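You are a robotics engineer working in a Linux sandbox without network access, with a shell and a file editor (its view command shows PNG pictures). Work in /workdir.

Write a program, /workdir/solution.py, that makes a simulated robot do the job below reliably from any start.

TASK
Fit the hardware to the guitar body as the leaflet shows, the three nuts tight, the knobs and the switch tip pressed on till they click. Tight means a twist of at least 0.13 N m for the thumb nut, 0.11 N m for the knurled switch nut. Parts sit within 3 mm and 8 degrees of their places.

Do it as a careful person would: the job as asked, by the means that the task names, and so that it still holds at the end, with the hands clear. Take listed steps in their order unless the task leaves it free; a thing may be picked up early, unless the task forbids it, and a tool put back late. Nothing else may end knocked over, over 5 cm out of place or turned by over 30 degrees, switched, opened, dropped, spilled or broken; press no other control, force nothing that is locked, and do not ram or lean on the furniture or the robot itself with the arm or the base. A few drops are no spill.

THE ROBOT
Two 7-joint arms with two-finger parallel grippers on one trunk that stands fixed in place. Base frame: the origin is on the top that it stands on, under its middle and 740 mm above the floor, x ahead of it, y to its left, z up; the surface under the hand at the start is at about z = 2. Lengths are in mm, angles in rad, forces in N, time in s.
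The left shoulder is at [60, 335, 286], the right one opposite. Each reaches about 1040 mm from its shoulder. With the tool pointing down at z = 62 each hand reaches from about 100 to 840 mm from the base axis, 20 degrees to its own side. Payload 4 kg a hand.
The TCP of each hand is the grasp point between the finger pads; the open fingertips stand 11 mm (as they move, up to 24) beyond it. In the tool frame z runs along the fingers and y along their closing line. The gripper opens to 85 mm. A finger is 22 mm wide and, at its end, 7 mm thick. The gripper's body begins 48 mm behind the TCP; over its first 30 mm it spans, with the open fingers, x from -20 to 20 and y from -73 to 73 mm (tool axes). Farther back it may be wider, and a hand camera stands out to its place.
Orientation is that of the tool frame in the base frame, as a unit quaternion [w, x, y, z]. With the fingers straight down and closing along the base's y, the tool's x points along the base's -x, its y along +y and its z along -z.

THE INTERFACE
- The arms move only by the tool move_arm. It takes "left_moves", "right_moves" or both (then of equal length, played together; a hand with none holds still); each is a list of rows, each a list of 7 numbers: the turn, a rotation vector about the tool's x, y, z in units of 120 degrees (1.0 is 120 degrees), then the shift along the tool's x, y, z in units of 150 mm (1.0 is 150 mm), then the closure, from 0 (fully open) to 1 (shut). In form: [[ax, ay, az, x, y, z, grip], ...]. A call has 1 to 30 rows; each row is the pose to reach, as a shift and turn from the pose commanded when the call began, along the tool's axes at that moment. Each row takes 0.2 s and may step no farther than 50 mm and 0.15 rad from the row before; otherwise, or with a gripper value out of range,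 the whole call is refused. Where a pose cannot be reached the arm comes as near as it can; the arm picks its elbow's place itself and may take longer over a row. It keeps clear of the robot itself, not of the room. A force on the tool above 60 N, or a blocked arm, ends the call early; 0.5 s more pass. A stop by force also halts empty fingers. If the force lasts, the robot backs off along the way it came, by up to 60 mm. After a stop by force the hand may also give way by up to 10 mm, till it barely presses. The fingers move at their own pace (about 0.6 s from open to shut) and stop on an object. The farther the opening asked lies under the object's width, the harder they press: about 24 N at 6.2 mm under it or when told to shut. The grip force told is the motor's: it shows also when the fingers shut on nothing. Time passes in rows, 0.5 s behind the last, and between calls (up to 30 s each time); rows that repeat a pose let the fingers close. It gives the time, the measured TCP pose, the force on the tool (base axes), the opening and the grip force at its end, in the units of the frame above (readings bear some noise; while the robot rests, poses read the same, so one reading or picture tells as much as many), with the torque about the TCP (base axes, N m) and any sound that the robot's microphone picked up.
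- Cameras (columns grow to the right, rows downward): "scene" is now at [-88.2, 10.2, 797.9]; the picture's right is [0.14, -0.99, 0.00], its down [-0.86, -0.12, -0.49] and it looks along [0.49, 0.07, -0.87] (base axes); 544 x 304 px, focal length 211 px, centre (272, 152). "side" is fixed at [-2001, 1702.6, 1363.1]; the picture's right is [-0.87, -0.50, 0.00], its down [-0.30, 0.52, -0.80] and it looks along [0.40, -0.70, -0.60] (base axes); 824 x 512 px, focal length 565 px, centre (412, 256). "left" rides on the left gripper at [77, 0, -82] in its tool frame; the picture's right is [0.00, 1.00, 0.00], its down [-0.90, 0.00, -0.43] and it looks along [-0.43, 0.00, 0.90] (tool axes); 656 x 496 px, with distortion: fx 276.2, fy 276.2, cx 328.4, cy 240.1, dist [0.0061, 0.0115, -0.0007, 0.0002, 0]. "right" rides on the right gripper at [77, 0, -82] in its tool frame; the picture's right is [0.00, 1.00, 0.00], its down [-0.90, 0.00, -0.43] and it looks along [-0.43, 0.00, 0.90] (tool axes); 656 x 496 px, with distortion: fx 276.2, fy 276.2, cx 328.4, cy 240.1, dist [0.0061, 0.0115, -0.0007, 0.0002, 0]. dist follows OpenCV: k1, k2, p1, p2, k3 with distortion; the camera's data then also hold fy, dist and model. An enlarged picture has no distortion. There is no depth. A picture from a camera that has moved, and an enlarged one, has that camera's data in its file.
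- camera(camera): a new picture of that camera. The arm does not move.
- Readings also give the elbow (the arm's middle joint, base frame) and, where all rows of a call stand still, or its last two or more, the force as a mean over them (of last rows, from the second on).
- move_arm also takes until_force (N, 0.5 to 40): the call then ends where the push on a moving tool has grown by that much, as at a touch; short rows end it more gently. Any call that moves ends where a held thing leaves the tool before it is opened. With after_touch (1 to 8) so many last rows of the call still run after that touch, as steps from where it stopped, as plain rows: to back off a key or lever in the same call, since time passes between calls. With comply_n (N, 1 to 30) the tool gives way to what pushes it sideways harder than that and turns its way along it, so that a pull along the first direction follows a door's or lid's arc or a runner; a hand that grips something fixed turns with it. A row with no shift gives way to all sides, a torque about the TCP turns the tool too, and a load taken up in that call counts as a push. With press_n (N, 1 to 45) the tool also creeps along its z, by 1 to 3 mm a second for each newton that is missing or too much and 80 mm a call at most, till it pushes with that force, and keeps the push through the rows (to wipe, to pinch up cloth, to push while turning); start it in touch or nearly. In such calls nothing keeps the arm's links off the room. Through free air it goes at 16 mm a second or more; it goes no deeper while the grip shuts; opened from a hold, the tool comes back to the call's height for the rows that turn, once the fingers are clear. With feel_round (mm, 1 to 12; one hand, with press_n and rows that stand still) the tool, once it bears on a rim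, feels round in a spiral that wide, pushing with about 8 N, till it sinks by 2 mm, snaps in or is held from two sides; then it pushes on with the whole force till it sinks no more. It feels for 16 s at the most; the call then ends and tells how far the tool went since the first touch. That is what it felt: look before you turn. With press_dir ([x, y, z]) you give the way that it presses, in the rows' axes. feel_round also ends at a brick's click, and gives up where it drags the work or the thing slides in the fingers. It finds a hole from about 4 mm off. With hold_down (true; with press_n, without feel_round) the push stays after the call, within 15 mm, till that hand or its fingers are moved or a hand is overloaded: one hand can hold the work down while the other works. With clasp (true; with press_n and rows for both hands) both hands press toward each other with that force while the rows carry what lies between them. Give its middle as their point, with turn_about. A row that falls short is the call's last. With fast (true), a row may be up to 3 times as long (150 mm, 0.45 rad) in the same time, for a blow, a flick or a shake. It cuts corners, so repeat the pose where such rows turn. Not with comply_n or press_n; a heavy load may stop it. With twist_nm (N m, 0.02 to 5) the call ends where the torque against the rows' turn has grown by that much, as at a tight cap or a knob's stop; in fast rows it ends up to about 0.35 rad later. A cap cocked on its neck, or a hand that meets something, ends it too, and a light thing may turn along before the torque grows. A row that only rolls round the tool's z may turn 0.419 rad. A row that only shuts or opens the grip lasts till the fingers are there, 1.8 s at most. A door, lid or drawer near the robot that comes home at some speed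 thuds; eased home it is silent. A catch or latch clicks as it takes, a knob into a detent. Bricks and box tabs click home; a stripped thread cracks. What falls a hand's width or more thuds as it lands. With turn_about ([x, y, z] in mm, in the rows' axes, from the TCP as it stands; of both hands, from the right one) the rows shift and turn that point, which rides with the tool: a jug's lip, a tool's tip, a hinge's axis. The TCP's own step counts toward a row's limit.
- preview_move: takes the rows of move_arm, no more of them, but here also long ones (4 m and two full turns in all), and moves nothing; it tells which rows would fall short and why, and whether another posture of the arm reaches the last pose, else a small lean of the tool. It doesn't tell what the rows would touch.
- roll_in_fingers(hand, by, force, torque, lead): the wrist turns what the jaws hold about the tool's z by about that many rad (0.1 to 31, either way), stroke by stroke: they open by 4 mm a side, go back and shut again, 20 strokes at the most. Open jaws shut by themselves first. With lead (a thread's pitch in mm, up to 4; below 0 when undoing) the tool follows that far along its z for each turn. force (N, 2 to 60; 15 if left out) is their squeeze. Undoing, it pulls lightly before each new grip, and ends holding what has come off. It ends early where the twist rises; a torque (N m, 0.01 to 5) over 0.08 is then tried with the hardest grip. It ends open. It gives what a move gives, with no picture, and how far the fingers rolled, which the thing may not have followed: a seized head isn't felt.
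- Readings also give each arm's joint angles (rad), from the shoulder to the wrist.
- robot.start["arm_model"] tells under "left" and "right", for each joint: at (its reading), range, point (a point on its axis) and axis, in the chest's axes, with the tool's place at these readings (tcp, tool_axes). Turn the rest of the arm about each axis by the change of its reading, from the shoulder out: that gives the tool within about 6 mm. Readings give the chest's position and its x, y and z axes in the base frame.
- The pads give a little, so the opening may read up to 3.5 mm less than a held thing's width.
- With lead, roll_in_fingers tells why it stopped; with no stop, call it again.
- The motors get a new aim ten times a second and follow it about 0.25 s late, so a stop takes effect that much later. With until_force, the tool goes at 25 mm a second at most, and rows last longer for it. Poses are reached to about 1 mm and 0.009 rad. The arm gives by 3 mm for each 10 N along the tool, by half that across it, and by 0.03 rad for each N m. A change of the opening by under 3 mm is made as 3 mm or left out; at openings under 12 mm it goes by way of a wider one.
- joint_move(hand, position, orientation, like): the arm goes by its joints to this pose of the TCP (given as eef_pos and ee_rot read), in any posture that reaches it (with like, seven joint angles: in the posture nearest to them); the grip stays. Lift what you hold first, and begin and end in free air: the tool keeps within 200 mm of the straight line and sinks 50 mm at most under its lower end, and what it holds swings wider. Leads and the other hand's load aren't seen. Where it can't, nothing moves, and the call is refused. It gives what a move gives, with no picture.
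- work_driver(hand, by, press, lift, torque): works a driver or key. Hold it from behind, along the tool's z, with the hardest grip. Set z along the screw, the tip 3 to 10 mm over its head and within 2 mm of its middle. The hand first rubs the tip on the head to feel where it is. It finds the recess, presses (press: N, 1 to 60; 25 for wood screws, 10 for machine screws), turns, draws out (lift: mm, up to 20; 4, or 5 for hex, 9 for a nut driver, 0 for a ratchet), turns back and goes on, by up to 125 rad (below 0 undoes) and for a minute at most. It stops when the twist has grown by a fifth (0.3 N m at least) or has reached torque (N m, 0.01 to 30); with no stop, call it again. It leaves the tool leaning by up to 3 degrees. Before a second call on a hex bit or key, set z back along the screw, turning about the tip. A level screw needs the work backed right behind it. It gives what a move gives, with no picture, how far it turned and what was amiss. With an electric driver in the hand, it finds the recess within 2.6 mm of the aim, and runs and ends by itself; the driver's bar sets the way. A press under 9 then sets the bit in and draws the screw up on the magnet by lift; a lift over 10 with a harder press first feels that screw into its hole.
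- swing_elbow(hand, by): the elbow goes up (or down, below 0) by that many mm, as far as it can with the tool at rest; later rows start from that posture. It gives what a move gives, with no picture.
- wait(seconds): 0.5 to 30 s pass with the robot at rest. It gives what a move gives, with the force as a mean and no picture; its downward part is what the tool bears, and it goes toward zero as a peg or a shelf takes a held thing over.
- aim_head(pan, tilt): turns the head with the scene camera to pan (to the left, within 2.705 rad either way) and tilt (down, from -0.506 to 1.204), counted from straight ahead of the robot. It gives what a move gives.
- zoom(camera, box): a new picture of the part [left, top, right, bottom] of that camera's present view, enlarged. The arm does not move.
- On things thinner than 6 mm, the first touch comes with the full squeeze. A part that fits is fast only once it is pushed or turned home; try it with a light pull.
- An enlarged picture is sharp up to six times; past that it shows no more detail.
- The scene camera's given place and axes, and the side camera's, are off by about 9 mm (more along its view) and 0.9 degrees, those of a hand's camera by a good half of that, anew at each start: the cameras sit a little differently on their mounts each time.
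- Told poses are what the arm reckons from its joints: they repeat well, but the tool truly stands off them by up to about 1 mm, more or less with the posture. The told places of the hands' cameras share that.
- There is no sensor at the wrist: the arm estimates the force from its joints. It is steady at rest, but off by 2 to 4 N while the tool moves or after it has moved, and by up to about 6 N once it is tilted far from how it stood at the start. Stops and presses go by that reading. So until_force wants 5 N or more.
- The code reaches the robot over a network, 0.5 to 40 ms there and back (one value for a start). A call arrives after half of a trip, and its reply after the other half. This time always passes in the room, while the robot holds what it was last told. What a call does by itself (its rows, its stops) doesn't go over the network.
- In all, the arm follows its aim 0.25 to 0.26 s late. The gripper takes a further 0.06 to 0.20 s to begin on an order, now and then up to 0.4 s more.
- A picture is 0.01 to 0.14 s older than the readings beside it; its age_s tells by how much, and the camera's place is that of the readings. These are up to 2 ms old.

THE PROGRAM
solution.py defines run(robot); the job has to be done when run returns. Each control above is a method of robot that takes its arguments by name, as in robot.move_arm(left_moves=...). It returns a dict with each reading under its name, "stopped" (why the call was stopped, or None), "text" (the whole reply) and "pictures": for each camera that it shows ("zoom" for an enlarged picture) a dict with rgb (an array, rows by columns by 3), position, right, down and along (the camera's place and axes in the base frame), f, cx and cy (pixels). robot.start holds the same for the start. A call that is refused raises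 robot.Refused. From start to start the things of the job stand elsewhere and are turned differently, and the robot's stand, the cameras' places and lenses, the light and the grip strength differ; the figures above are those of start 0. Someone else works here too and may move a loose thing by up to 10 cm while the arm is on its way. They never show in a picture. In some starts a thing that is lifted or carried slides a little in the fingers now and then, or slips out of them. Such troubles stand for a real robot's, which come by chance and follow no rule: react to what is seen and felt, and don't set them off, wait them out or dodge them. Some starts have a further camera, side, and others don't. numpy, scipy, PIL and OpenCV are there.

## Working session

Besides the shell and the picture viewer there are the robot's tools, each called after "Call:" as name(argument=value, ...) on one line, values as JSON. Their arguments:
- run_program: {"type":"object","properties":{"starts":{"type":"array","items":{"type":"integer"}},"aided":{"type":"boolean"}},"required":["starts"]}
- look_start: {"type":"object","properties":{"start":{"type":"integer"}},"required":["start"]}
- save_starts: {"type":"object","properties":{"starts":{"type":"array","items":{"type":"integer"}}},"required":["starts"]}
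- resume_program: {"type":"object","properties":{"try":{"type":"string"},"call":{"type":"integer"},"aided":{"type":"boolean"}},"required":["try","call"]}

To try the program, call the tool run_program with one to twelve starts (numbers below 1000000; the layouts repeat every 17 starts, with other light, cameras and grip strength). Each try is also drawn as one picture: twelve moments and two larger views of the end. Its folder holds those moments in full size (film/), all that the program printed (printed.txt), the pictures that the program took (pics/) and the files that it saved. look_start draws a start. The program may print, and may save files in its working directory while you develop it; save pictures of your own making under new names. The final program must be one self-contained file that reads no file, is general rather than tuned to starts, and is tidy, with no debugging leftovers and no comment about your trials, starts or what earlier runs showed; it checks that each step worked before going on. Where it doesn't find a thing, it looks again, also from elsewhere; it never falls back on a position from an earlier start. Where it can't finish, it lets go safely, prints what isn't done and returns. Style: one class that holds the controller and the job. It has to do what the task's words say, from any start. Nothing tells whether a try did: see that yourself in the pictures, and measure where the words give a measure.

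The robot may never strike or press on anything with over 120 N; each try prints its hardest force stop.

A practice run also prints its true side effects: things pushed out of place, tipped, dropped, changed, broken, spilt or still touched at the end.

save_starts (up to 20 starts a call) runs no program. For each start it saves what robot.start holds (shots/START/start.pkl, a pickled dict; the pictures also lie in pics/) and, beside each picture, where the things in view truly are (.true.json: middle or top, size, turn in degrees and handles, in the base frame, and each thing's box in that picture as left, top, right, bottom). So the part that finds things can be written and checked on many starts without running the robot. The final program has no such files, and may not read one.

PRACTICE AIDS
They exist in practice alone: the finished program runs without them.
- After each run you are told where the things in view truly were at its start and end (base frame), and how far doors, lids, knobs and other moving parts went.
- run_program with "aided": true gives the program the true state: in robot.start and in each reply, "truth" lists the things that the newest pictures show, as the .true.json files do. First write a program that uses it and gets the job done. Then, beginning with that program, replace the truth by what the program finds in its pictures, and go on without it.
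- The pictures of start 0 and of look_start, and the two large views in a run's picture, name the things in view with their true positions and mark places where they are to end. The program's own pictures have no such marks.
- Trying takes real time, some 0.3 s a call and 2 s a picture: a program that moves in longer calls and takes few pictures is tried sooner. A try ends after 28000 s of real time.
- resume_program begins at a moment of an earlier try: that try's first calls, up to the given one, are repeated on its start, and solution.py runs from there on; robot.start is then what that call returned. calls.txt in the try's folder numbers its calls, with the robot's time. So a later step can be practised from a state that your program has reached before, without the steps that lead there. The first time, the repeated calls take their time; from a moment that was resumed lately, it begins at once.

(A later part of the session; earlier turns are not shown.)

Call:
run_program(starts=[1,2,3,4,5,6,8,10], aided=true)

```text
start 1: the program ran to its end; ended at 1587 s after 782 calls; force stops 1, the hardest at 60 N; side effects: none; picture: runs/014_start1/film.png
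truly, at the start (base frame, mm): guitar body middle [329.0, 201.0, 37.0], turned -86.0 degrees; humbucker middle [216.0, -102.0, 23.0], turned 124.0 degrees; pickup ring middle [405.0, -74.0, 22.0], turned -91.0 degrees; bridge post middle [579.0, 629.0, 16.0], turned 47.0 degrees; humbucker middle [388.0, -231.0, 13.0], turned 73.0 degrees; pickup ring middle [358.0, -148.0, 22.0], turned -113.0 degrees; bridge middle [150.0, 466.0, 7.0], turned -125.0 degrees; tailpiece middle [534.0, 538.0, 20.0], turned 62.0 degrees; switch ring middle [505.0, -80.0, 27.0], turned -91.0 degrees; thumb nut middle [423.0, 505.0, 24.0], turned 58.0 degrees; black volume knob middle [463.0, 637.0, 9.0], turned 12.0 degrees; cream tone knob middle [199.0, 645.0, 9.0], turned 94.0 degrees; thumb nut middle [394.0, 559.0, 24.0], turned -98.0 degrees; black volume knob middle [295.0, 631.0, 9.0], turned -86.0 degrees; cream tone knob middle [484.0, 440.0, 11.0], turned 10.0 degrees; knurled switch nut middle [583.0, -140.0, 4.0], turned 11.0 degrees
truly, at the end (base frame, mm): guitar body middle [329.0, 201.0, 37.0], turned -86.0 degrees; humbucker middle [216.0, -102.0, 23.0], turned 124.0 degrees; pickup ring middle [405.0, -74.0, 22.0], turned -91.0 degrees; bridge post middle [579.0, 629.0, 16.0], turned 47.0 degrees; humbucker middle [388.0, -231.0, 13.0], turned 73.0 degrees; pickup ring middle [358.0, -148.0, 22.0], turned -113.0 degrees; bridge middle [150.0, 466.0, 7.0], turned -125.0 degrees; tailpiece middle [534.0, 538.0, 20.0], turned 62.0 degrees; thumb nut middle [423.0, 505.0, 24.0], turned 58.0 degrees; black volume knob middle [463.0, 637.0, 9.0], turned 12.0 degrees; cream tone knob middle [193.0, 283.0, 59.0], turned 37.0 degrees; thumb nut middle [394.0, 559.0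, 24.0], turned -98.0 degrees; black volume knob middle [295.0, 631.0, 9.0], turned -86.0 degrees; cream tone knob middle [484.0, 440.0, 11.0], turned 10.0 degrees; valve shield middle [287.0, 816.0, 56.0], turned -90.0 degrees; pilot jewel middle [241.0, 802.0, 38.0], turned -90.0 degrees
knurled switch nut: it is no longer where it was
switch tip: it does not sit on its place
switch tip: the hand met something on its way
switch tip: it is nowhere to be seen
cream tone knob: the arm cannot get there
cream tone knob: the arm cannot get there
cream tone knob: the arm cannot get there
All parts are fitted.

start 2: the program ran to its end; ended at 812 s after 300 calls; force stops 0; side effects: none; picture: runs/014_start2/film.png
truly, at the start (base frame, mm): guitar body middle [364.0, 7.0, 37.0], turned -90.0 degrees; humbucker middle [573.0, -393.0, 13.0], turned 163.0 degrees; pickup ring middle [394.0, -315.0, 22.0], turned 46.0 degrees; bridge post middle [546.0, 440.0, 16.0], turned 68.0 degrees; humbucker middle [153.0, -198.0, 13.0], turned 97.0 degrees; pickup ring middle [389.0, -426.0, 14.0], turned 143.0 degrees; bridge post middle [596.0, 260.0, 16.0], turned -37.0 degrees; bridge middle [337.0, 457.0, 7.0], turned 98.0 degrees; tailpiece middle [533.0, 289.0, 21.0], turned 31.0 degrees; switch ring middle [503.0, -276.0, 27.0], turned -89.0 degrees; thumb nut middle [459.0, 417.0, 6.0], turned -31.0 degrees; black volume knob middle [266.0, 422.0, 9.0], turned -14.0 degrees; cream tone knob middle [204.0, 396.0, 9.0], turned -17.0 degrees; black volume knob middle [273.0, 277.0, 27.0], turned -95.0 degrees; cream tone knob middle [311.0, 330.0, 27.0], turned -84.0 degrees; knurled switch nut middle [603.0, -265.0, 4.0], turned -37.0 degrees
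truly, at the end (base frame, mm): guitar body middle [364.0, 7.0, 37.0], turned -90.0 degrees; humbucker middle [573.0, -393.0, 13.0], turned 163.0 degrees; pickup ring middle [394.0, -315.0, 22.0], turned 46.0 degrees; bridge post middle [546.0, 440.0, 16.0], turned 68.0 degrees; humbucker middle [153.0, -198.0, 13.0], turned 97.0 degrees; pickup ring middle [389.0, -426.0, 14.0], turned 143.0 degrees; bridge post middle [596.0, 260.0, 16.0], turned -37.0 degrees; bridge middle [337.0, 457.0, 7.0], turned 98.0 degrees; tailpiece middle [364.0, 114.0, 53.0], turned -90.0 degrees; switch ring middle [503.0, -276.0, 27.0], turned -89.0 degrees; thumb nut middle [406.0, 114.0, 66.0], turned 160.0 degrees; black volume knob middle [266.0, 422.0, 9.0], turned -14.0 degrees; cream tone knob middle [204.0, 396.0, 9.0], turned -17.0 degrees; black volume knob middle [273.0, 277.0, 27.0], turned -95.0 degrees; cream tone knob middle [311.0, 330.0, 27.0], turned -84.0 degrees; knurled switch nut middle [603.0, -265.0, 4.0], turned -37.0 degrees
thumb nut: the arm cannot get there
thumb nut: the arm cannot get there
black volume knob: the arm cannot get there
black volume knob: the arm cannot get there
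black volume knob: the arm cannot get there
All parts are fitted.

start 3: the program ran to its end; ended at 1923 s after 979 calls; force stops 0; side effects: none; picture: runs/014_start3/film.png
truly, at the start (base frame, mm): guitar body middle [364.0, 107.0, 37.0], turned -90.0 degrees; humbucker middle [149.0, -103.0, 13.0], turned -43.0 degrees; pickup ring middle [341.0, -285.0, 20.0], turned -2.0 degrees; humbucker middle [230.0, -297.0, 24.0], turned -170.0 degrees; pickup ring middle [531.0, -287.0, 13.0], turned 129.0 degrees; bridge post middle [417.0, 511.0, 20.0], turned -78.0 degrees; bridge middle [219.0, 348.0, 7.0], turned 97.0 degrees; tailpiece middle [413.0, 384.0, 25.0], turned -5.0 degrees; switch ring middle [487.0, -177.0, 27.0], turned -93.0 degrees; thumb nut middle [191.0, 425.0, 6.0], turned -50.0 degrees; black volume knob middle [155.0, 500.0, 9.0], turned -164.0 degrees; cream tone knob middle [404.0, 472.0, 27.0], turned 25.0 degrees; thumb nut middle [326.0, 372.0, 24.0], turned -48.0 degrees; black volume knob middle [251.0, 522.0, 9.0], turned 142.0 degrees; cream tone knob middle [353.0, 524.0, 9.0], turned 178.0 degrees; knurled switch nut middle [455.0, -337.0, 4.0], turned 179.0 degrees
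truly, at the end (base frame, mm): guitar body middle [364.0, 107.0, 37.0], turned -90.0 degrees; humbucker middle [149.0, -103.0, 13.0], turned -43.0 degrees; pickup ring middle [341.0, -285.0, 20.0], turned -2.0 degrees; humbucker middle [230.0, -297.0, 24.0], turned -170.0 degrees; pickup ring middle [531.0, -287.0, 13.0], turned 129.0 degrees; bridge post middle [328.0, 168.0, 48.0], turned -154.0 degrees; bridge middle [219.0, 348.0, 7.0], turned 97.0 degrees; tailpiece middle [413.0, 384.0, 25.0], turned -5.0 degrees; switch ring middle [487.0, -177.0, 27.0], turned -93.0 degrees; thumb nut middle [191.0, 425.0, 6.0], turned -50.0 degrees; black volume knob middle [155.0, 500.0, 9.0], turned -164.0 degrees; cream tone knob middle [257.0, 264.0, 57.0], turned -4.0 degrees; thumb nut middle [326.0, 372.0, 24.0], turned -49.0 degrees; black volume knob middle [251.0, 522.0, 9.0], turned 142.0 degrees; cream tone knob middle [353.0, 524.0, 9.0], turned 178.0 degrees; knurled switch nut middle [455.0, -337.0, 4.0], turned 179.0 degrees
bridge post: it does not sit on its place
bridge post: the arm cannot get there
bridge post: it does not sit on its place
bridge post: it is nowhere to be seen
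bridge: the arm cannot get there
bridge: the arm cannot get there
bridge: the arm cannot get there
All parts are fitted.

start 4: the program ran to its end; ended at 681 s after 303 calls; force stops 0; side effects: none; picture: runs/014_start4/film.png
truly, at the start (base frame, mm): guitar body middle [350.0, 51.0, 37.0], turned -91.0 degrees; humbucker middle [262.0, -270.0, 31.0], turned -22.0 degrees; pickup ring middle [537.0, -388.0, 14.0], turned -34.0 degrees; humbucker middle [376.0, -252.0, 31.0], turned 103.0 degrees; pickup ring middle [259.0, -401.0, 4.0], turned -18.0 degrees; bridge post middle [569.0, 368.0, 16.0], turned -100.0 degrees; bridge middle [256.0, 331.0, 25.0], turned 39.0 degrees; tailpiece middle [186.0, 491.0, 7.0], turned 79.0 degrees; switch ring middle [504.0, -241.0, 27.0], turned -90.0 degrees; black volume knob middle [170.0, 291.0, 9.0], turned 146.0 degrees; cream tone knob middle [449.0, 499.0, 9.0], turned 167.0 degrees; thumb nut middle [404.0, 346.0, 24.0], turned -131.0 degrees; black volume knob middle [548.0, 450.0, 9.0], turned 25.0 degrees; cream tone knob middle [150.0, 153.0, 9.0], turned -17.0 degrees; knurled switch nut middle [372.0, -387.0, 4.0], turned 81.0 degrees; switch tip middle [563.0, -172.0, 6.0], turned 25.0 degrees
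truly, at the end (base frame, mm): guitar body middle [350.0, 51.0, 37.0], turned -91.0 degrees; humbucker middle [262.0, -270.0, 31.0], turned -22.0 degrees; pickup ring middle [537.0, -388.0, 14.0], turned -34.0 degrees; humbucker middle [376.0, -252.0, 31.0], turned 103.0 degrees; pickup ring middle [259.0, -401.0, 4.0], turned -18.0 degrees; bridge post middle [569.0, 368.0, 16.0], turned -100.0 degrees; bridge middle [256.0, 331.0, 25.0], turned 39.0 degrees; tailpiece middle [186.0, 491.0, 7.0], turned 79.0 degrees; switch ring middle [504.0, -241.0, 27.0], turned -90.0 degrees; black volume knob middle [170.0, 291.0, 9.0], turned 146.0 degrees; cream tone knob middle [244.0, 209.0, 57.0], turned 167.0 degrees; thumb nut middle [404.0, 346.0, 24.0], turned -131.0 degrees; black volume knob middle [259.0, 111.0, 57.0], turned -20.0 degrees; cream tone knob middle [221.0, 144.0, 57.0], turned 14.0 degrees; knurled switch nut middle [372.0, -387.0, 4.0], turned 81.0 degrees; switch tip middle [563.0, -172.0, 6.0], turned 25.0 degrees
black volume knob: the arm cannot get there
black volume knob: the arm cannot get there
black volume knob: the arm cannot get there
All parts are fitted.

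start 5: the program ran to its end; ended at 4322 s after 2180 calls; force stops 0; side effects: none; picture: runs/014_start5/film.png
truly, at the start (base frame, mm): guitar body middle [337.0, 51.0, 37.0], turned -87.0 degrees; humbucker middle [380.0, -312.0, 31.0], turned -175.0 degrees; pickup ring middle [594.0, -343.0, 4.0], turned 144.0 degrees; bridge post middle [554.0, 397.0, 16.0], turned -169.0 degrees; humbucker middle [259.0, -352.0, 26.0], turned -23.0 degrees; pickup ring middle [483.0, -361.0, 16.0], turned 170.0 degrees; bridge middle [443.0, 308.0, 7.0], turned 89.0 degrees; tailpiece middle [449.0, 467.0, 10.0], turned -90.0 degrees; switch ring middle [483.0, -229.0, 27.0], turned -90.0 degrees; black volume knob middle [435.0, 386.0, 9.0], turned -56.0 degrees; cream tone knob middle [385.0, 504.0, 9.0], turned 97.0 degrees; black volume knob middle [315.0, 369.0, 27.0], turned 95.0 degrees; cream tone knob middle [347.0, 426.0, 27.0], turned 107.0 degrees; knurled switch nut middle [426.0, -377.0, 4.0], turned 32.0 degrees; guitar leaflet middle [634.0, 62.0, 133.0], turned -91.0 degrees; knob board middle [273.0, 397.0, 9.0], turned -90.0 degrees
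truly, at the end (base frame, mm): guitar body middle [337.0, 50.0, 37.0], turned -87.0 degrees; humbucker middle [380.0, -312.0, 31.0], turned -175.0 degrees; pickup ring middle [594.0, -343.0, 4.0], turned 144.0 degrees; bridge post middle [554.0, 397.0, 16.0], turned -169.0 degrees; humbucker middle [259.0, -352.0, 26.0], turned -23.0 degrees; pickup ring middle [483.0, -361.0, 16.0], turned 170.0 degrees; bridge middle [443.0, 308.0, 7.0], turned 89.0 degrees; tailpiece middle [449.0, 467.0, 10.0], turned -90.0 degrees; switch ring middle [436.0, -62.0, 47.0], turned -76.0 degrees; black volume knob middle [435.0, 386.0, 9.0], turned -56.0 degrees; cream tone knob middle [385.0, 504.0, 9.0], turned 97.0 degrees; black volume knob middle [315.0, 369.0, 27.0], turned 95.0 degrees; cream tone knob middle [203.0, 135.0, 57.0], turned 70.0 degrees; switch tip middle [216.0, -223.0, 6.0], turned -13.0 degrees; valve shield middle [287.0, 666.0, 56.0], turned -90.0 degrees; pilot jewel middle [241.0, 652.0, 38.0], turned -90.0 degrees
knurled switch nut: it does not sit on its place
knurled switch nut: it is nowhere to be seen
knurled switch nut: it is nowhere to be seen
switch tip: there is no room for the fingers
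switch tip: there is no room for the fingers
switch tip: there is no room for the fingers
cream tone knob: it is nowhere to be seen
All parts are fitted.

start 6: the program ran to its end; ended at 1080 s after 354 calls; force stops 0; side effects: none; picture: runs/014_start6/film.png
truly, at the start (base frame, mm): guitar body middle [347.0, 104.0, 37.0], turned -91.0 degrees; humbucker middle [600.0, -143.0, 13.0], turned -90.0 degrees; pickup ring middle [115.0, -210.0, 16.0], turned 165.0 degrees; bridge post middle [609.0, 373.0, 16.0], turned 19.0 degrees; humbucker middle [195.0, -225.0, 31.0], turned 2.0 degrees; pickup ring middle [474.0, -268.0, 4.0], turned 93.0 degrees; bridge post middle [657.0, 411.0, 16.0], turned 12.0 degrees; bridge middle [310.0, 527.0, 17.0], turned 64.0 degrees; tailpiece middle [533.0, 347.0, 11.0], turned -90.0 degrees; switch ring middle [388.0, -212.0, 27.0], turned -93.0 degrees; thumb nut middle [368.0, 351.0, 6.0], turned -76.0 degrees; black volume knob middle [377.0, 571.0, 9.0], turned 171.0 degrees; cream tone knob middle [403.0, 422.0, 27.0], turned -161.0 degrees; thumb nut middle [495.0, 430.0, 24.0], turned 124.0 degrees; cream tone knob middle [253.0, 383.0, 27.0], turned 150.0 degrees; knurled switch nut middle [542.0, -162.0, 4.0], turned -173.0 degrees
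truly, at the end (base frame, mm): guitar body middle [347.0, 105.0, 37.0], turned -91.0 degrees; humbucker middle [600.0, -143.0, 13.0], turned -90.0 degrees; pickup ring middle [115.0, -210.0, 16.0], turned 165.0 degrees; bridge post middle [609.0, 373.0, 16.0], turned 19.0 degrees; humbucker middle [195.0, -225.0, 31.0], turned 2.0 degrees; pickup ring middle [474.0, -268.0, 4.0], turned 93.0 degrees; bridge post middle [657.0, 411.0, 16.0], turned 12.0 degrees; bridge middle [310.0, 527.0, 17.0], turned 64.0 degrees; tailpiece middle [125.0, 178.0, 10.0], turned -6.0 degrees; switch ring middle [388.0, -212.0, 27.0], turned -93.0 degrees; thumb nut middle [390.0, 212.0, 66.0], turned -166.0 degrees; black volume knob middle [256.0, 165.0, 57.0], turned 99.0 degrees; cream tone knob middle [402.0, 416.0, 27.0], turned -165.0 degrees; thumb nut middle [308.0, 212.0, 66.0], turned -175.0 degrees; cream tone knob middle [253.0, 383.0, 27.0], turned 150.0 degrees; knurled switch nut middle [542.0, -162.0, 4.0], turned -173.0 degrees
tailpiece: the arm cannot get there
tailpiece: the arm cannot get there
All parts are fitted.

start 8: the program ran to its end; ended at 770 s after 357 calls; force stops 1, the hardest at 60 N; side effects: none; picture: runs/014_start8/film.png
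truly, at the start (base frame, mm): guitar body middle [283.0, -10.0, 37.0], turned -1.0 degrees; humbucker middle [575.0, -358.0, 13.0], turned 177.0 degrees; pickup ring middle [414.0, -438.0, 4.0], turned 129.0 degrees; humbucker middle [287.0, -433.0, 13.0], turned 104.0 degrees; pickup ring middle [233.0, -223.0, 17.0], turned 58.0 degrees; bridge post middle [259.0, 185.0, 18.0], turned -25.0 degrees; bridge middle [507.0, 211.0, 9.0], turned 172.0 degrees; tailpiece middle [502.0, 458.0, 10.0], turned -6.0 degrees; switch ring middle [483.0, -279.0, 27.0], turned -90.0 degrees; black volume knob middle [359.0, 444.0, 9.0], turned 40.0 degrees; cream tone knob middle [435.0, 266.0, 9.0], turned -92.0 degrees; thumb nut middle [312.0, 213.0, 8.0], turned -54.0 degrees; black volume knob middle [170.0, 297.0, 9.0], turned -122.0 degrees; cream tone knob middle [359.0, 218.0, 11.0], turned -84.0 degrees; knurled switch nut middle [393.0, -339.0, 22.0], turned 21.0 degrees; switch tip middle [331.0, -235.0, 6.0], turned -86.0 degrees
truly, at the end (base frame, mm): guitar body middle [284.0, -10.0, 37.0], turned -1.0 degrees; humbucker middle [575.0, -358.0, 13.0], turned 177.0 degrees; pickup ring middle [414.0, -438.0, 4.0], turned 129.0 degrees; humbucker middle [287.0, -433.0, 13.0], turned 104.0 degrees; pickup ring middle [233.0, -223.0, 17.0], turned 58.0 degrees; bridge post middle [259.0, 185.0, 18.0], turned -25.0 degrees; bridge middle [507.0, 211.0, 9.0], turned 172.0 degrees; tailpiece middle [502.0, 458.0, 10.0], turned -6.0 degrees; switch ring middle [483.0, -279.0, 27.0], turned -90.0 degrees; black volume knob middle [359.0, 444.0, 9.0], turned 40.0 degrees; cream tone knob middle [435.0, 266.0, 9.0], turned -92.0 degrees; thumb nut middle [312.0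, 213.0, 8.0], turned -54.0 degrees; black volume knob middle [170.0, 297.0, 9.0], turned -122.0 degrees; cream tone knob middle [125.0, -116.0, 57.0], turned -146.0 degrees; knurled switch nut middle [393.0, -339.0, 22.0], turned 21.0 degrees; switch tip middle [331.0, -235.0, 6.0], turned -86.0 degrees
the bench: the hand met something on its way
bridge post: the arm cannot get there
bridge post: the arm cannot get there
bridge post: the arm cannot get there
bridge post: the arm cannot get there
bridge post: the arm cannot get there
bridge post: the arm cannot get there
bridge: there is no room for the fingers
bridge: there is no room for the fingers
bridge: there is no room for the fingers
All parts are fitted.

start 10: the program ran to its end; ended at 924 s after 284 calls; force stops 0; side effects: none; picture: runs/014_start10/film.png
truly, at the start (base frame, mm): guitar body middle [357.0, -90.0, 37.0], turned -93.0 degrees; humbucker middle [326.0, -332.0, 20.0], turned 89.0 degrees; pickup ring middle [155.0, -385.0, 4.0], turned 173.0 degrees; bridge post middle [368.0, 375.0, 16.0], turned 65.0 degrees; humbucker middle [431.0, -417.0, 31.0], turned 72.0 degrees; pickup ring middle [455.0, -525.0, 22.0], turned -155.0 degrees; bridge post middle [375.0, 334.0, 16.0], turned -25.0 degrees; bridge middle [567.0, 223.0, 7.0], turned -31.0 degrees; tailpiece middle [433.0, 349.0, 17.0], turned 3.0 degrees; switch ring middle [550.0, -431.0, 27.0], turned -98.0 degrees; thumb nut middle [477.0, 240.0, 24.0], turned -16.0 degrees; black volume knob middle [155.0, 286.0, 9.0], turned -57.0 degrees; cream tone knob middle [308.0, 153.0, 11.0], turned 173.0 degrees; thumb nut middle [259.0, 345.0, 6.0], turned -83.0 degrees; black volume knob middle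 [206.0, 221.0, 9.0], turned -18.0 degrees; cream tone knob middle [194.0, 331.0, 9.0], turned 177.0 degrees
truly, at the end (base frame, mm): guitar body middle [357.0, -90.0, 37.0], turned -93.0 degrees; humbucker middle [326.0, -332.0, 20.0], turned 89.0 degrees; pickup ring middle [155.0, -385.0, 4.0], turned 173.0 degrees; bridge post middle [368.0, 375.0, 16.0], turned 65.0 degrees; humbucker middle [431.0, -417.0, 31.0], turned 72.0 degrees; pickup ring middle [455.0, -525.0, 22.0], turned -155.0 degrees; bridge post middle [375.0, 334.0, 16.0], turned -25.0 degrees; bridge middle [567.0, 223.0, 7.0], turned -31.0 degrees; tailpiece middle [363.0, 17.0, 53.0], turned 87.0 degrees; switch ring middle [550.0, -431.0, 27.0], turned -98.0 degrees; thumb nut middle [323.0, 20.0, 66.0], turned 55.0 degrees; black volume knob middle [155.0, 286.0, 9.0], turned -57.0 degrees; cream tone knob middle [309.0, 153.0, 11.0], turned 173.0 degrees; thumb nut middle [404.0, 15.0, 66.0], turned 71.0 degrees; black volume knob middle [269.0, -25.0, 57.0], turned 39.0 degrees; cream tone knob middle [194.0, 331.0, 9.0], turned 177.0 degrees
All parts are fitted.
```

```bash
cd /workdir/runs; for s in 1 2 3 4 5 6 8 10; do echo "== $s $(tail -1 014_start$s/log.txt)"; grep -E "PREVIEW|FLY" 014_start$s/log.txt | cut -c1-230 | sed 's/^ *//' | awk '!s[substr($0,1,70)]++' | head -7; done
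```

```text
== 1 END cpu 216.937044347 calls 777 pics 197
PREVIEW 22 right hand would fall short: row 16, 17, 18, 19, 20, 21, 22 (row 16: joint 6, 7 at its end (1 is at the shoulder); short by 3.0 mm and 1.292 rad; another posture of the arm reaches the last pose)
PREVIEW 14 right hand would fall short: row 1, 2, 3, 4, 5, 6, 7, 8, 9, 10, 11, 12, 13, 14 (row 1: joint 1 at its end (1 is at the shoulder); short by 17.0 mm and 0.035 rad; another posture of the arm reaches the last pose)
FLY failed right <[217.51 123.22 302.06] z[ 0.38  0.35 -0.86] yaw16.67> strain 1.0316057960869494 at <[416.8  -40.33 336.49] z[-0. -0. -1.] yaw38.90> [3.06, -0.737, 1.625, 1.346, 0.742, 1.705, -0.618]
PREVIEW 20 left hand would fall short: row 13, 14, 15, 16, 17, 18, 19, 20 (row 13: joint 6, 7 at its end (1 is at the shoulder); short by 4.0 mm and 2.025 rad; another posture of the arm reaches the last pose)
PREVIEW 28 left hand would fall short: row 16, 17, 18, 19, 20, 21, 22, 23, 24, 25, 26 (row 16: joint 6, 7 at its end (1 is at the shoulder); short by 5.0 mm and 1.92 rad; another posture of the arm reaches the last pose)
PREVIEW 19 right hand would fall short: row 1, 2, 3, 4, 5, 6, 7, 8, 9, 10, 11, 12, 13, 14, 15, 16, 17, 18, 19 (row 1: joint 1 at its end (1 is at the shoulder); short by 19.0 mm and 0.07 rad; another posture of the arm reaches t
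FLY failed right <[143.44 280.92 322.77] z[ 0.07  0.29 -0.96] yaw-38.96> strain 0.21706052716062665 at <[414.78 -38.55 340.05] z[ 0.01  0.   -1.  ] yaw39.26> [3.058, -0.709, 1.649, 1.347, 0.717, 1.684, -0.599]
== 2 END cpu 70.355510501 calls 291 pics 49
PREVIEW 16 right hand would fall short: row 14 (row 14: joint 6, 7 at its end (1 is at the shoulder); short by 1.0 mm and 0.157 rad; another posture of the arm reaches the last pose)
PREVIEW 25 left hand would fall short: row 24, 25 (row 24: the arm would meet the robot's body; short by 20.0 mm and 2.077 rad; another posture of the arm reaches the last pose)
PREVIEW 19 right hand would fall short: row 1, 2, 3, 4, 5, 6, 7, 8, 9, 10, 11, 12, 13, 14, 15, 16, 17, 18, 19 (row 1: joint 1 at its end (1 is at the shoulder); short by 17.0 mm and 0.052 rad; another posture of the arm reaches t
FLY failed right <[157.37 203.47 427.66] z[-0.24  0.22 -0.94] yaw98.41> strain 0.2866435640067318 at <[416.3  -39.17 337.88] z[-0.  0. -1.] yaw39.01> [3.06, -0.784, 1.545, 1.346, 0.798, 1.745, -0.665]
PREVIEW 15 right hand would fall short: row 1, 2, 3, 4, 5, 6, 7, 8, 9, 10, 11, 12, 13, 14, 15 (row 1: joint 1 at its end (1 is at the shoulder); short by 26.0 mm and 0.052 rad; another posture of the arm reaches the last pose)
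FLY failed right <[ 90.48 159.44 311.47] z[ 0.  0. -1.] yaw80.00> strain 0.011654974793099706 at <[414.9  -37.87 337.78] z[-0.  0. -1.] yaw39.52> [3.061, -0.764, 1.576, 1.346, 0.773, 1.726, -0.641]
PREVIEW 28 right hand would fall short: row 27, 28 (row 27: the arm would meet the other arm; short by 12.0 mm and 0.087 rad; no clear posture reaches the last pose from here; it does with the tool turned by [0.175, 0.175, 0.07] 
== 3 END cpu 367.652572663 calls 973 pics 240
PREVIEW 20 left hand would fall short: row 13, 14, 15, 16, 17, 18, 19, 20 (row 13: joint 7 at its end (1 is at the shoulder); short by 1.0 mm and 2.077 rad; another posture of the arm reaches the last pose)
PREVIEW 21 left hand would fall short: row 14, 15, 16 (row 14: joint 6, 7 at its end (1 is at the shoulder); short by 2.0 mm and 0.349 rad; another posture of the arm reaches the last pose)
PREVIEW 28 left hand would fall short: row 17, 18, 19, 20, 21 (row 17: joint 6, 7 at its end (1 is at the shoulder); short by 1.0 mm and 0.593 rad; another posture of the arm reaches the last pose)
PREVIEW 22 left hand would fall short: row 13, 14, 15, 16, 17 (row 13: joint 6, 7 at its end (1 is at the shoulder); short by 1.0 mm and 0.82 rad; another posture of the arm reaches the last pose)
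PREVIEW 25 right hand would fall short: row 20, 21, 22, 23, 24, 25 (row 20: joint 6, 7 at its end (1 is at the shoulder); short by 12.0 mm and 1.257 rad; another posture of the arm reaches the last pose)
FLY failed right <[327.12 168.89  97.83] z[ 0.  0. -1.] yaw60.07> strain 0.0029141849720572747 at <[328.16 170.47 102.75] z[ 0.    0.01 -1.  ] yaw60.16> [0.686, 0.939, -0.792, 1.33, 0.684, 1.136, -0.497]
PREVIEW 26 right hand would fall short: row 18, 19, 20, 21, 22, 23, 24, 25, 26 (row 18: the arm would meet the robot's body; short by 1.0 mm and 1.047 rad; another posture of the arm reaches the last pose)
== 4 END cpu 74.519768698 calls 300 pics 54
PREVIEW 23 left hand would fall short: row 15, 16, 17, 18, 19, 20, 21, 22, 23 (row 15: joint 6, 7 at its end (1 is at the shoulder); short by 2.0 mm and 1.71 rad; another posture of the arm reaches the last pose)
PREVIEW 29 left hand would fall short: row 16, 17, 18, 19, 20, 21, 22, 23, 24, 25, 26 (row 16: joint 6, 7 at its end (1 is at the shoulder); short by 6.0 mm and 1.85 rad; another posture of the arm reaches the last pose)
PREVIEW 27 left hand would fall short: row 16, 17, 18, 19, 20, 21, 22, 23, 24, 25, 26, 27 (row 16: joint 6, 7 at its end (1 is at the shoulder); short by 9.0 mm and 1.92 rad; another posture of the arm reaches the last pose)
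PREVIEW 23 right hand would fall short: row 1, 2, 3, 4, 5, 6, 7, 8, 9, 10, 11, 12, 13, 14, 15, 16, 17, 18, 19, 20, 21, 22, 23 (row 1: joint 1 at its end (1 is at the shoulder); short by 19.0 mm and 0.017 rad; another posture of 
FLY failed right <[172.73 291.07  73.57] z[-0.17  0.   -0.99] yaw0.04> strain 0.18339072320295255 at <[415.99 -38.32 339.95] z[ 0.01  0.   -1.  ] yaw39.26> [3.058, -0.752, 1.583, 1.347, 0.77, 1.721, -0.639]
PREVIEW 21 right hand would fall short: row 1, 2, 3, 4, 5, 6, 7, 8, 9, 10, 11, 12, 13, 14, 15, 16, 17, 18, 19, 20, 21 (row 1: joint 1 at its end (1 is at the shoulder); short by 21.0 mm and 0.07 rad; another posture of the arm r
FLY failed right <[170.58 287.77  73.55] z[-0.08  0.15 -0.98] yaw-59.95> strain 0.28321408598055586 at <[414.99 -35.42 340.75] z[ 0.01  0.   -1.  ] yaw39.26> [3.068, -0.752, 1.587, 1.34, 0.77, 1.723, -0.641]
== 5 END cpu 889.986910687 calls 2178 pics 599
PREVIEW 26 left hand would fall short: row 25, 26 (row 25: joint 6, 7 at its end (1 is at the shoulder); short by 1.0 mm and 0.489 rad; another posture of the arm reaches the last pose)
PREVIEW 19 right hand would fall short: row 1, 2, 3, 4, 5, 6, 7, 8, 9, 10, 11, 12, 13, 14, 15, 16, 17, 18, 19 (row 1: joint 1 at its end (1 is at the shoulder); short by 21.0 mm and 0.07 rad; another posture of the arm reaches t
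FLY failed right <[207.2  353.31 338.94] z[ 0.09  0.42 -0.9 ] yaw-37.62> strain 0.292524282492859 at <[409.48 -36.21 343.05] z[ 0.    0.01 -1.  ] yaw39.88> [3.061, -0.73, 1.6, 1.349, 0.74, 1.709, -0.621]
PREVIEW 15 right hand would fall short: row 1, 2, 3, 4, 5, 6, 7, 8, 9, 10, 11, 12, 13, 14, 15 (row 1: joint 1 at its end (1 is at the shoulder); short by 26.0 mm and 0.07 rad; another posture of the arm reaches the last pose)
FLY failed right <[ 94.82 197.15 267.09] z[ 0.06  0.29 -0.96] yaw100.94> strain 0.030580496696186704 at <[409.38 -34.71 342.85] z[ 0.    0.01 -1.  ] yaw39.88> [3.065, -0.735, 1.593, 1.347, 0.747, 1.712, -0.628]
PREVIEW 22 left hand would fall short: row 14, 15, 16, 17, 18, 19, 20, 21 (row 14: the arm would meet the robot's body; short by 1.0 mm and 1.449 rad; another posture of the arm reaches the last pose)
PREVIEW 28 left hand would fall short: row 15, 16, 17, 18, 19, 20, 21, 22, 23, 24, 25, 26 (row 15: joint 6, 7 at its end (1 is at the shoulder); short by 6.0 mm and 1.693 rad; another posture of the arm reaches the last pose)
== 6 END cpu 74.236232408 calls 351 pics 63
PREVIEW 17 left hand would fall short: row 15, 16, 17 (row 15: joint 6, 7 at its end (1 is at the shoulder); short by 2.0 mm and 1.1 rad; another posture of the arm reaches the last pose)
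PREVIEW 16 left hand would fall short: row 13, 14, 15 (row 13: joint 6, 7 at its end (1 is at the shoulder); short by 3.0 mm and 0.593 rad; another posture of the arm reaches the last pose)
PREVIEW 21 right hand would fall short: row 1, 2, 3, 4, 5, 6, 7, 8, 9, 10, 11, 12, 13, 14, 15, 16, 17, 18, 19, 20, 21 (row 1: joint 1 at its end (1 is at the shoulder); short by 19.0 mm and 0.035 rad; another posture of the arm r
FLY failed right <[ 47.39 224.26 261.1 ] z[ 0.39  0.33 -0.86] yaw63.00> strain 1.2881974036164117 at <[417.15 -39.6  339.55] z[ 0.  0. -1.] yaw39.05> [3.06, -0.785, 1.538, 1.342, 0.805, 1.751, -0.667]
PREVIEW 5 right hand would fall short: row 1, 2, 3, 4, 5 (row 1: joint 1 at its end (1 is at the shoulder); short by 32.0 mm and 0.07 rad; another posture of the arm reaches the last pose)
PREVIEW 13 right hand would fall short: row 1, 2, 3, 4, 5, 6, 7, 8, 9, 10, 11, 12, 13 (row 1: joint 1 at its end (1 is at the shoulder); short by 35.0 mm and 0.017 rad; another posture of the arm reaches the last pose)
FLY failed right <[128.27 179.6   72.01] z[-0.16 -0.09 -0.98] yaw30.88> strain 0.09953773194910857 at <[416.59 -39.63 338.72] z[-0.01  0.   -1.  ] yaw38.90> [3.06, -0.764, 1.576, 1.337, 0.771, 1.733, -0.644]
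== 8 END cpu 155.698283734 calls 349 pics 73
PREVIEW 25 left hand would fall short: row 23, 24, 25 (row 23: joint 6, 7 at its end (1 is at the shoulder); short by 8.0 mm and 2.653 rad; another posture of the arm reaches the last pose)
PREVIEW 28 left hand would fall short: row 25, 26, 27, 28 (row 25: the arm would meet the robot's body; short by 0.0 mm and 0.279 rad; another posture of the arm reaches the last pose)
PREVIEW 26 left hand would fall short: row 13, 14, 15, 16, 17, 18, 19, 20, 21, 22, 23, 24, 25 (row 13: joint 6, 7 at its end (1 is at the shoulder); short by 12.0 mm and 2.129 rad; another posture of the arm reaches the last pos
PREVIEW 26 left hand would fall short: row 15, 16, 17, 18, 19, 20, 21, 22, 23 (row 15: joint 6, 7 at its end (1 is at the shoulder); short by 5.0 mm and 1.414 rad; another posture of the arm reaches the last pose)
PREVIEW 13 right hand would fall short: row 1, 2, 3, 4, 5, 6, 7, 8, 9, 10, 11, 12, 13 (row 1: joint 1 at its end (1 is at the shoulder); short by 33.0 mm and 0.052 rad; another posture of the arm reaches the last pose)
FLY failed right <[182.19 234.07  99.05] z[-0.  0. -1.] yaw75.00> strain 0.0044200915045579155 at <[416.18 -39.07 341.85] z[ 0.01  0.   -1.  ] yaw39.26> [3.061, -0.705, 1.66, 1.339, 0.712, 1.688, -0.585]
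PREVIEW 16 right hand would fall short: row 1, 2, 3, 4, 5, 6, 7, 8, 9, 10, 11, 12, 13, 14, 15, 16 (row 1: joint 1 at its end (1 is at the shoulder); short by 37.0 mm and 0.087 rad; another posture of the arm reaches the last pos
== 10 END cpu 57.839111023 calls 284 pics 61
PREVIEW 24 left hand would fall short: row 22, 23, 24 (row 22: joint 6, 7 at its end (1 is at the shoulder); short by 9.0 mm and 2.67 rad; another posture of the arm reaches the last pose)
```

```bash
cd /workdir/runs; sed -n '/^attempt/,$p' 014_start10/log.txt | grep -vE "^ *(find_pose|seat_of|= \{part|pick \[|plan |take_stock|examine|pic |unwind)" | cut -c1-250 | head -120
```

```text
attempt [step0] #140 cpu47
  refit [v37] moved [-0.19  0.6  -0.48] rot [ 0.03 -0.07  0.15] share 0.86
  #148 move_arm left [8.] -> t322.6 [433.1, 349.8, 35.2] F[0.0, -0.4, 0.3] M[0.06, -0.01, 0.12] w31.8 STOP=None {}
  #150 move_arm left [14.] -> t325.3 [433.9, 350.3, 49.2] F[-0.2, 0.4, -0.4] M[0.05, -0.03, -0.11] w20.0 STOP=None {}
   width 20.0 inhand <[ 1.22 -0.   26.53] z[-0.17  0.   -0.98] yaw90.00>
 insert [left step0] #151 cpu47
  locate_place [left step0] #151 cpu47
   support body_edges.< 65/99=0.65
   = <[358.89 -72.08  46.05] z[ 0. -0.  1.] yaw-93.22>
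  check_grip [left] #159 cpu48
   refit [v40] moved [ 0.04 -0.03 -0.21] rot [ 0.24 -0.14  0.27] share 0.85
   refit [v40] moved [-0.87 -0.03  0.9 ] rot [ 0.2  -0.11  0.26] share 0.85
   refit [v40] moved [ 0.67 -0.03 -0.98] rot [ 0.23 -0.14  0.27] share 0.85
   refit [v40] moved [-2.45 -0.03  2.81] rot [ 0.19 -0.1   0.27] share 0.85
   refit [v40] moved [ 6.03  0.06 -6.39] rot [0.22 2.95 0.09] share 0.74
    inhand <[ 1.25 -0.03 26.32] z[-0.17  0.   -0.99] yaw90.27> TRUE [364.0, 17.0, 96.0] yaw86.0 T1 z[89.0, 103.0] est [363.55  17.64  94.75]
  #163 move_arm left [8.] -> t342.5 [366.7, 17.0, 91.4] F[-0.8, 1.3, -1.4] M[-0.14, 0.06, 0.14] w20.0 STOP=stopped in row 10 (left hand): the force on the tool changed by as much as was asked; the comma {'stopped in row 10 (left hand)': "the force on
 inspect [left step0 <[358.89 -72.08  46.05] z[ 0. -0.  1.] yaw-93.22>] #165 cpu48
  refit [v41 v42] moved [ 0.04 -0.04 -0.84] rot [ 0.05 -0.33  0.23] share 0.82
  refit [v41 v42] moved [ 0.04 -0.04 -3.84] rot [ 0.05 -0.33  0.23] share 0.82
  refit [v41 v42] moved [ 0.18 -0.03 -6.66] rot [ 0.42 -1.04  0.05] share 0.78
  refit [v41 v42] moved [-0.12  1.37 -1.69] rot [11.28  0.04  0.08] share 0.33
  refit [v41 v42] moved [ 0.12  0.36 -0.2 ] rot [11.4  -0.29  0.16] share 0.37
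  refit [v41 v42] moved [ 0.05  0.07 -2.2 ] rot [3.53 0.02 0.16] share 0.34
  refit [v41 v42] moved [-0.05  0.   -4.89] rot [1.11 0.4  0.13] share 0.34
  refit [v41 v42] moved [ 0.02 -1.07 -3.39] rot [-3.13 -0.19 -0.08] share 0.25
  refit [v41 v42] moved [-0.07 -2.   -3.08] rot [-7.47  0.67  0.09] share 0.24
  = True
   inspected [0.819 [ 0.04  0.05 -0.84] 0.006] TRUE [364.0, 17.0, 53.0] yaw87.0 T0 z[46.0, 60.0] home [363.95  17.77  53.06]
 = True
attempt [step1] #171 cpu49
  refit [v43] moved [-0.05  0.25 -0.05] rot [-0.06  0.01  0.  ] share 0.67
  #176 move_arm left [8.] -> t361.1 [476.6, 239.9, 44.0] F[-0.3, 1.0, 1.1] M[-0.19, 0.01, 0.15] w29.6 STOP=None {}
  #178 move_arm left [14.] -> t363.6 [477.0, 240.0, 57.8] F[0.1, 0.6, -1.4] M[-0.06, 0.1, -0.17] w18.1 STOP=None {}
   width 18.1 inhand <[ 0.   -0.   26.21] z[-0.  0. -1.] yaw-15.00>
 insert [left step1] #179 cpu51
  locate_place [left step1] #179 cpu51
   support body_edges.< 92/114=0.81
   = <[358.91 -72.23  45.52] z[ 0. -0.  1.] yaw-93.15>
  check_grip [left] #187 cpu52
   refit [v46] moved [-0.19  0.1  -0.13] rot [-0.22  0.18  0.  ] share 0.62
   refit [v46] moved [-1.13  0.09  1.01] rot [-0.21  0.21  0.  ] share 0.62
   refit [v46] moved [ 0.39  0.1  -0.84] rot [-0.24  0.16  0.  ] share 0.61
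   refit [v46] moved [-0.27  0.1   1.43] rot [-0.23  4.17 -0.01] share 0.61
   refit [v46] moved [-0.91  0.14  1.25] rot [ 0.23  1.23 -0.01] share 0.55
    inhand <[-0.19  0.1  26.08] z[-0. -0. -1.] yaw-15.00> TRUE [323.0, 19.0, 94.0] yaw-50.0 T1 z[88.0, 100.0] est [322.62  19.78  93.67]
  #191 move_arm left [8.] -> t379.0 [322.8, 19.5, 91.6] F[0.5, 0.4, 1.6] M[0.0, 0.07, 0.09] w18.1 STOP=stopped in row 11 (left hand): the force on the tool changed by as much as was asked; the comma {'stopped in row 11 (left hand)': "the force on the
  bear_down [left 10. 3] #191 cpu52
   #192 move_arm left [10. [0.005 -0.002 1.] 3] -> t386.8 [322.4, 20.0, 91.2] F[-0.8, -0.6, 0.6] M[0.08, -0.17, 0.13] w18.1 STOP=stopped in row 6 (left hand): it sank and bears again, or is held from two sides; the commanded {'the left tool went sinc
      TEXT the left tool went since the first touch: [-0.4, 0.6, -0.3] | stopped in row 6 (left hand): it sank and bears again, or is held from two sides; the commanded pose is now the measured one
  tighten [left step1] #193 cpu52
   #194 roll_in_fingers left [left 25. 15. 0.19 1.] -> t449.2 [322.8, 19.1, 92.0] F[-0.4, 1.3, 0.5] M[-0.29, 0.03, 0.05] w27.4 STOP=None {'fingers rolled': 16.406, 'strokes': 6}
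      TEXT fingers rolled: 16.406 | strokes: 6
   #195 roll_in_fingers left [left 25. 15. 0.19 1.] -> t519.5 [322.8, 19.7, 90.0] F[0.4, 0.9, 1.0] M[-0.12, 0.1, 0.0] w26.3 STOP=None {'fingers rolled': 15.708, 'strokes': 6}
      TEXT fingers rolled: 15.708 | strokes: 6
   #196 roll_in_fingers left [left 25. 15. 0.19 1.] -> t579.4 [322.9, 19.8, 89.1] F[0.2, 0.6, -0.9] M[-0.06, 0.18, 0.02] w26.3 STOP=the twist at the wrist rose to the torque asked for {'fingers rolled': 9.442, 'strokes': 6}
      TEXT fingers rolled: 9.442 | strokes: 6 | stopped: the twist at the wrist rose to the torque asked for
 inspect [left step1 <[358.91 -72.23  45.52] z[ 0. -0.  1.] yaw-93.15>] #198 cpu52
  refit [v47 v48] moved [-0.15  0.12  0.43] rot [-0.52  0.01 -0.01] share 0.65
  refit [v47 v48] moved [-0.15  0.04 -2.57] rot [-1.03  0.01 -0.01] share 0.65
  refit [v47 v48] moved [-0.07 -0.33 -5.27] rot [-2.64 -0.32 -0.02] share 0.61
  refit [v47 v48] moved [-0.02 -0.45 -5.34] rot [-5.66 -0.44 -0.04] share 0.47
  = True
   inspected [0.651 [-0.11 -0.16  0.43] 0.009] TRUE [323.0, 19.0, 66.0] yaw55.0 T0 z[60.0, 72.0] home [322.93  19.89  65.53]
 = True
attempt [step2] #204 cpu53
  #207 joint_move left [left [204.848 766.533 340.] [0. 0.811 0.585 -0.] [-1.25 0.38 0 1.25 0 1.5 0]] -> t599.9 [205.0, 766.7, 340.0] F[0.8, -0.1, -0.3] M[0.06, 0.15, 0.03] w85.1 STOP=None {}
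  refit [v49] moved [ 0.07  0.02 -0.03] rot [-0.04 -0.16  0.  ] share 0.71
  #215 move_arm right [8.] -> t621.0 [258.9, 346.0, 26.8] F[-0.1, -0.7, 0.6] M[0.15, 0.24, 0.29] w30.0 STOP=None {}
  #217 move_arm right [14.] -> t623.7 [258.5, 345.9, 40.5] F[0.2, -0.6, 0.9] M[0.21, 0.12, -0.08] w17.8 STOP=None {}
   width 17.8 inhand <[ 0.   -0.   26.21] z[ 0.  0. -1.] yaw30.00>
 insert [right step2] #218 cpu54
  locate_place [right step2] #218 cpu54
   support body_edges.< 93/119=0.78
   = <[359.15 -71.98  45.28] z[ 0. -0.  1.] yaw-93.15>
  check_grip [right] #226 cpu54
   refit [v52] moved [-0.75  0.06  0.09] rot [ 0.07  0.54 -0.  ] share 0.51
   refit [v52] moved [0.41 0.07 0.09] rot [0.01 4.32 0.  ] share 0.52
   refit [v52] moved [-1.51  0.07  1.93] rot [ 0.05  0.38 -0.  ] share 0.52
   refit [v52] moved [-2.91  0.03  3.69] rot [ 0.12  0.5  -0.  ] share 0.51
   refit [v52] moved [-0.03  0.08  0.1 ] rot [-0.01  0.3  -0.  ] share 0.52
    inhand <[-0.75  0.06 26.3 ] z[-0.01  0.   -1.  ] yaw30.00> TRUE [405.0, 15.0, 94.0] yaw-71.0 T1 z[87.0, 100.0] est [405.17  15.22  92.96]
  #230 move_arm right [8.] -> t639.0 [405.2, 15.9, 92.4] F[0.7, -0.2, 2.5] M[0.0, 0.08, 0.3] w17.8 STOP=stopped in row 9 (right hand): the force on the tool changed by as much as was asked; the comma {'stopped in row 9 (right hand)': "the force on th
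  bear_down [right 10. 3] #230 cpu55
   #231 move_arm right [10. [0.006 -0.004 1.] 3] -> t646.5 [405.0, 15.6, 92.1] F[0.1, 0.5, 1.6] M[-0.19, -0.18, 0.24] w17.8 STOP=stopped in row 6 (right hand): it sank and bears again, or is held from two sides; the commande {'the right tool went sin
      TEXT the right tool went since the first touch: [-0.2, -0.3, -0.3] | stopped in row 6 (right hand): it sank and bears again, or is held from two sides; the commanded pose is now the measured one
  tighten [right step2] #232 cpu55
   #233 roll_in_fingers right [right 25. 15. 0.19 1.] -> t707.7 [404.1, 15.2, 91.9] F[0.1, -0.7, 0.7] M[-0.02, 0.15, 0.15] w26.3 STOP=None {'fingers rolled': 16.057, 'strokes': 6}
      TEXT fingers rolled: 16.057 | strokes: 6
   #234 roll_in_fingers right [right 25. 15. 0.19 1.] -> t777.5 [404.2, 15.4, 90.7] F[0.0, -0.2, 0.6] M[0.1, 0.04, 0.09] w26.3 STOP=None {'fingers rolled': 15.708, 'strokes': 6}
      TEXT fingers rolled: 15.708 | strokes: 6
   #235 roll_in_fingers right [right 25. 15. 0.19 1.] -> t846.0 [404.3, 15.6, 89.4] F[0.4, 0.0, 2.1] M[-0.18, -0.04, 0.22] w26.6 STOP=the twist at the wrist rose to the torque asked for {'fingers rolled': 9.634, 'strokes': 7}
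      TEXT fingers rolled: 9.634 | strokes: 7 | stopped: the twist at the wrist rose to the torque asked for
 inspect [right step2 <[359.15 -71.98  45.28] z[ 0. -0.  1.] yaw-93.15>] #237 cpu55
  refit [v53 v54] moved [-0.29 -0.27 -0.08] rot [ 0.    0.08 -0.  ] share 0.59
  refit [v53 v54] moved [-0.3  -0.27 -3.08] rot [0.02 0.16 0.  ] share 0.59
  refit [v53 v54] moved [-0.31 -0.26 -6.04] rot [0.06 0.21 0.  ] share 0.59
  refit [v53 v54] moved [-0.28 -0.14 -3.17] rot [1.01 0.74 0.  ] share 0.33
  = True
   inspected [0.591 [ 0.27 -0.3  -0.04] 0.004] TRUE [404.0, 15.0, 66.0] yaw71.0 T0 z[60.0, 72.0] home [405.04  15.63  65.29]
 = True
attempt [step3] #243 cpu55
  refit [v55] moved [ 0.32 -0.43 -0.51] rot [-0.34 -0.44  0.  ] share 0.71
  #248 move_arm right [8.] -> t861.2 [202.3, 221.6, 25.7] F[-1.1, 0.7, 1.8] M[-0.16, -0.1, 0.19] w33.7 STOP=None {}
  #250 move_arm right [14.] -> t863.9 [202.5, 221.5, 40.8] F[0.0, -0.6, -0.7] M[0.0, 0.08, 0.04] w21.5 STOP=None {}
   width 21.5 inhand <[ 4.   -0.   26.06] z[-0. -0. -1.] yaw-0.00>
 insert [right step3] #251 cpu56
  locate_place [right step3] #251 cpu56
   support body_edges.< 26/35=0.73
   = <[358.89 -71.82  45.55] z[ 0. -0.  1.] yaw-93.15>
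  check_grip [right] #259 cpu57
   refit [v58] moved [-1.4   0.25  1.35] rot [-0.6  -0.39 -0.  ] share 0.59
   refit [v58] moved [-0.52  0.01 -0.14] rot [-0.1  -1.34 -0.  ] share 0.61
   refit [v58] moved [-2.04  0.02  1.77] rot [-0.11 -1.3  -0.  ] share 0.61
   refit [v58] moved [ 1.02  0.01 -2.07] rot [-0.11 -1.35 -0.  ] share 0.61
   refit [v58] moved [-0.12  0.13  0.06] rot [-0.17 -0.02  0.01] share 0.53
    inhand <[ 2.6   0.25 27.41] z[ 0.01 -0.01 -1.  ] yaw0.00> TRUE [269.0, -26.0, 89.0] yaw38.0 T1 z[80.0, 98.0] est [268.98 -26.49  87.78]
  #263 move_arm right [8.] -> t879.1 [267.5, -26.5, 86.5] F[-0.4, -0.2, 3.0] M[-0.01, 0.11, 0.19] w21.5 STOP=stopped in row 10 (right hand): the force on the tool changed by as much as was asked; the comm {'stopped in row 10 (right hand)': "the force
  bear_down [right 10. 3] #263 cpu57
   #264 move_arm right [10. [-0.002 0.008 1.] 3] -> t884.3 [267.3, -28.5, 76.2] F[-0.3, -0.8, 4.3] M[-0.18, 0.36, 0.08] w21.5 STOP=stopped in row 6 (right hand): it sank and bears again, or is held from two sides; the commande {'the right tool went s
```

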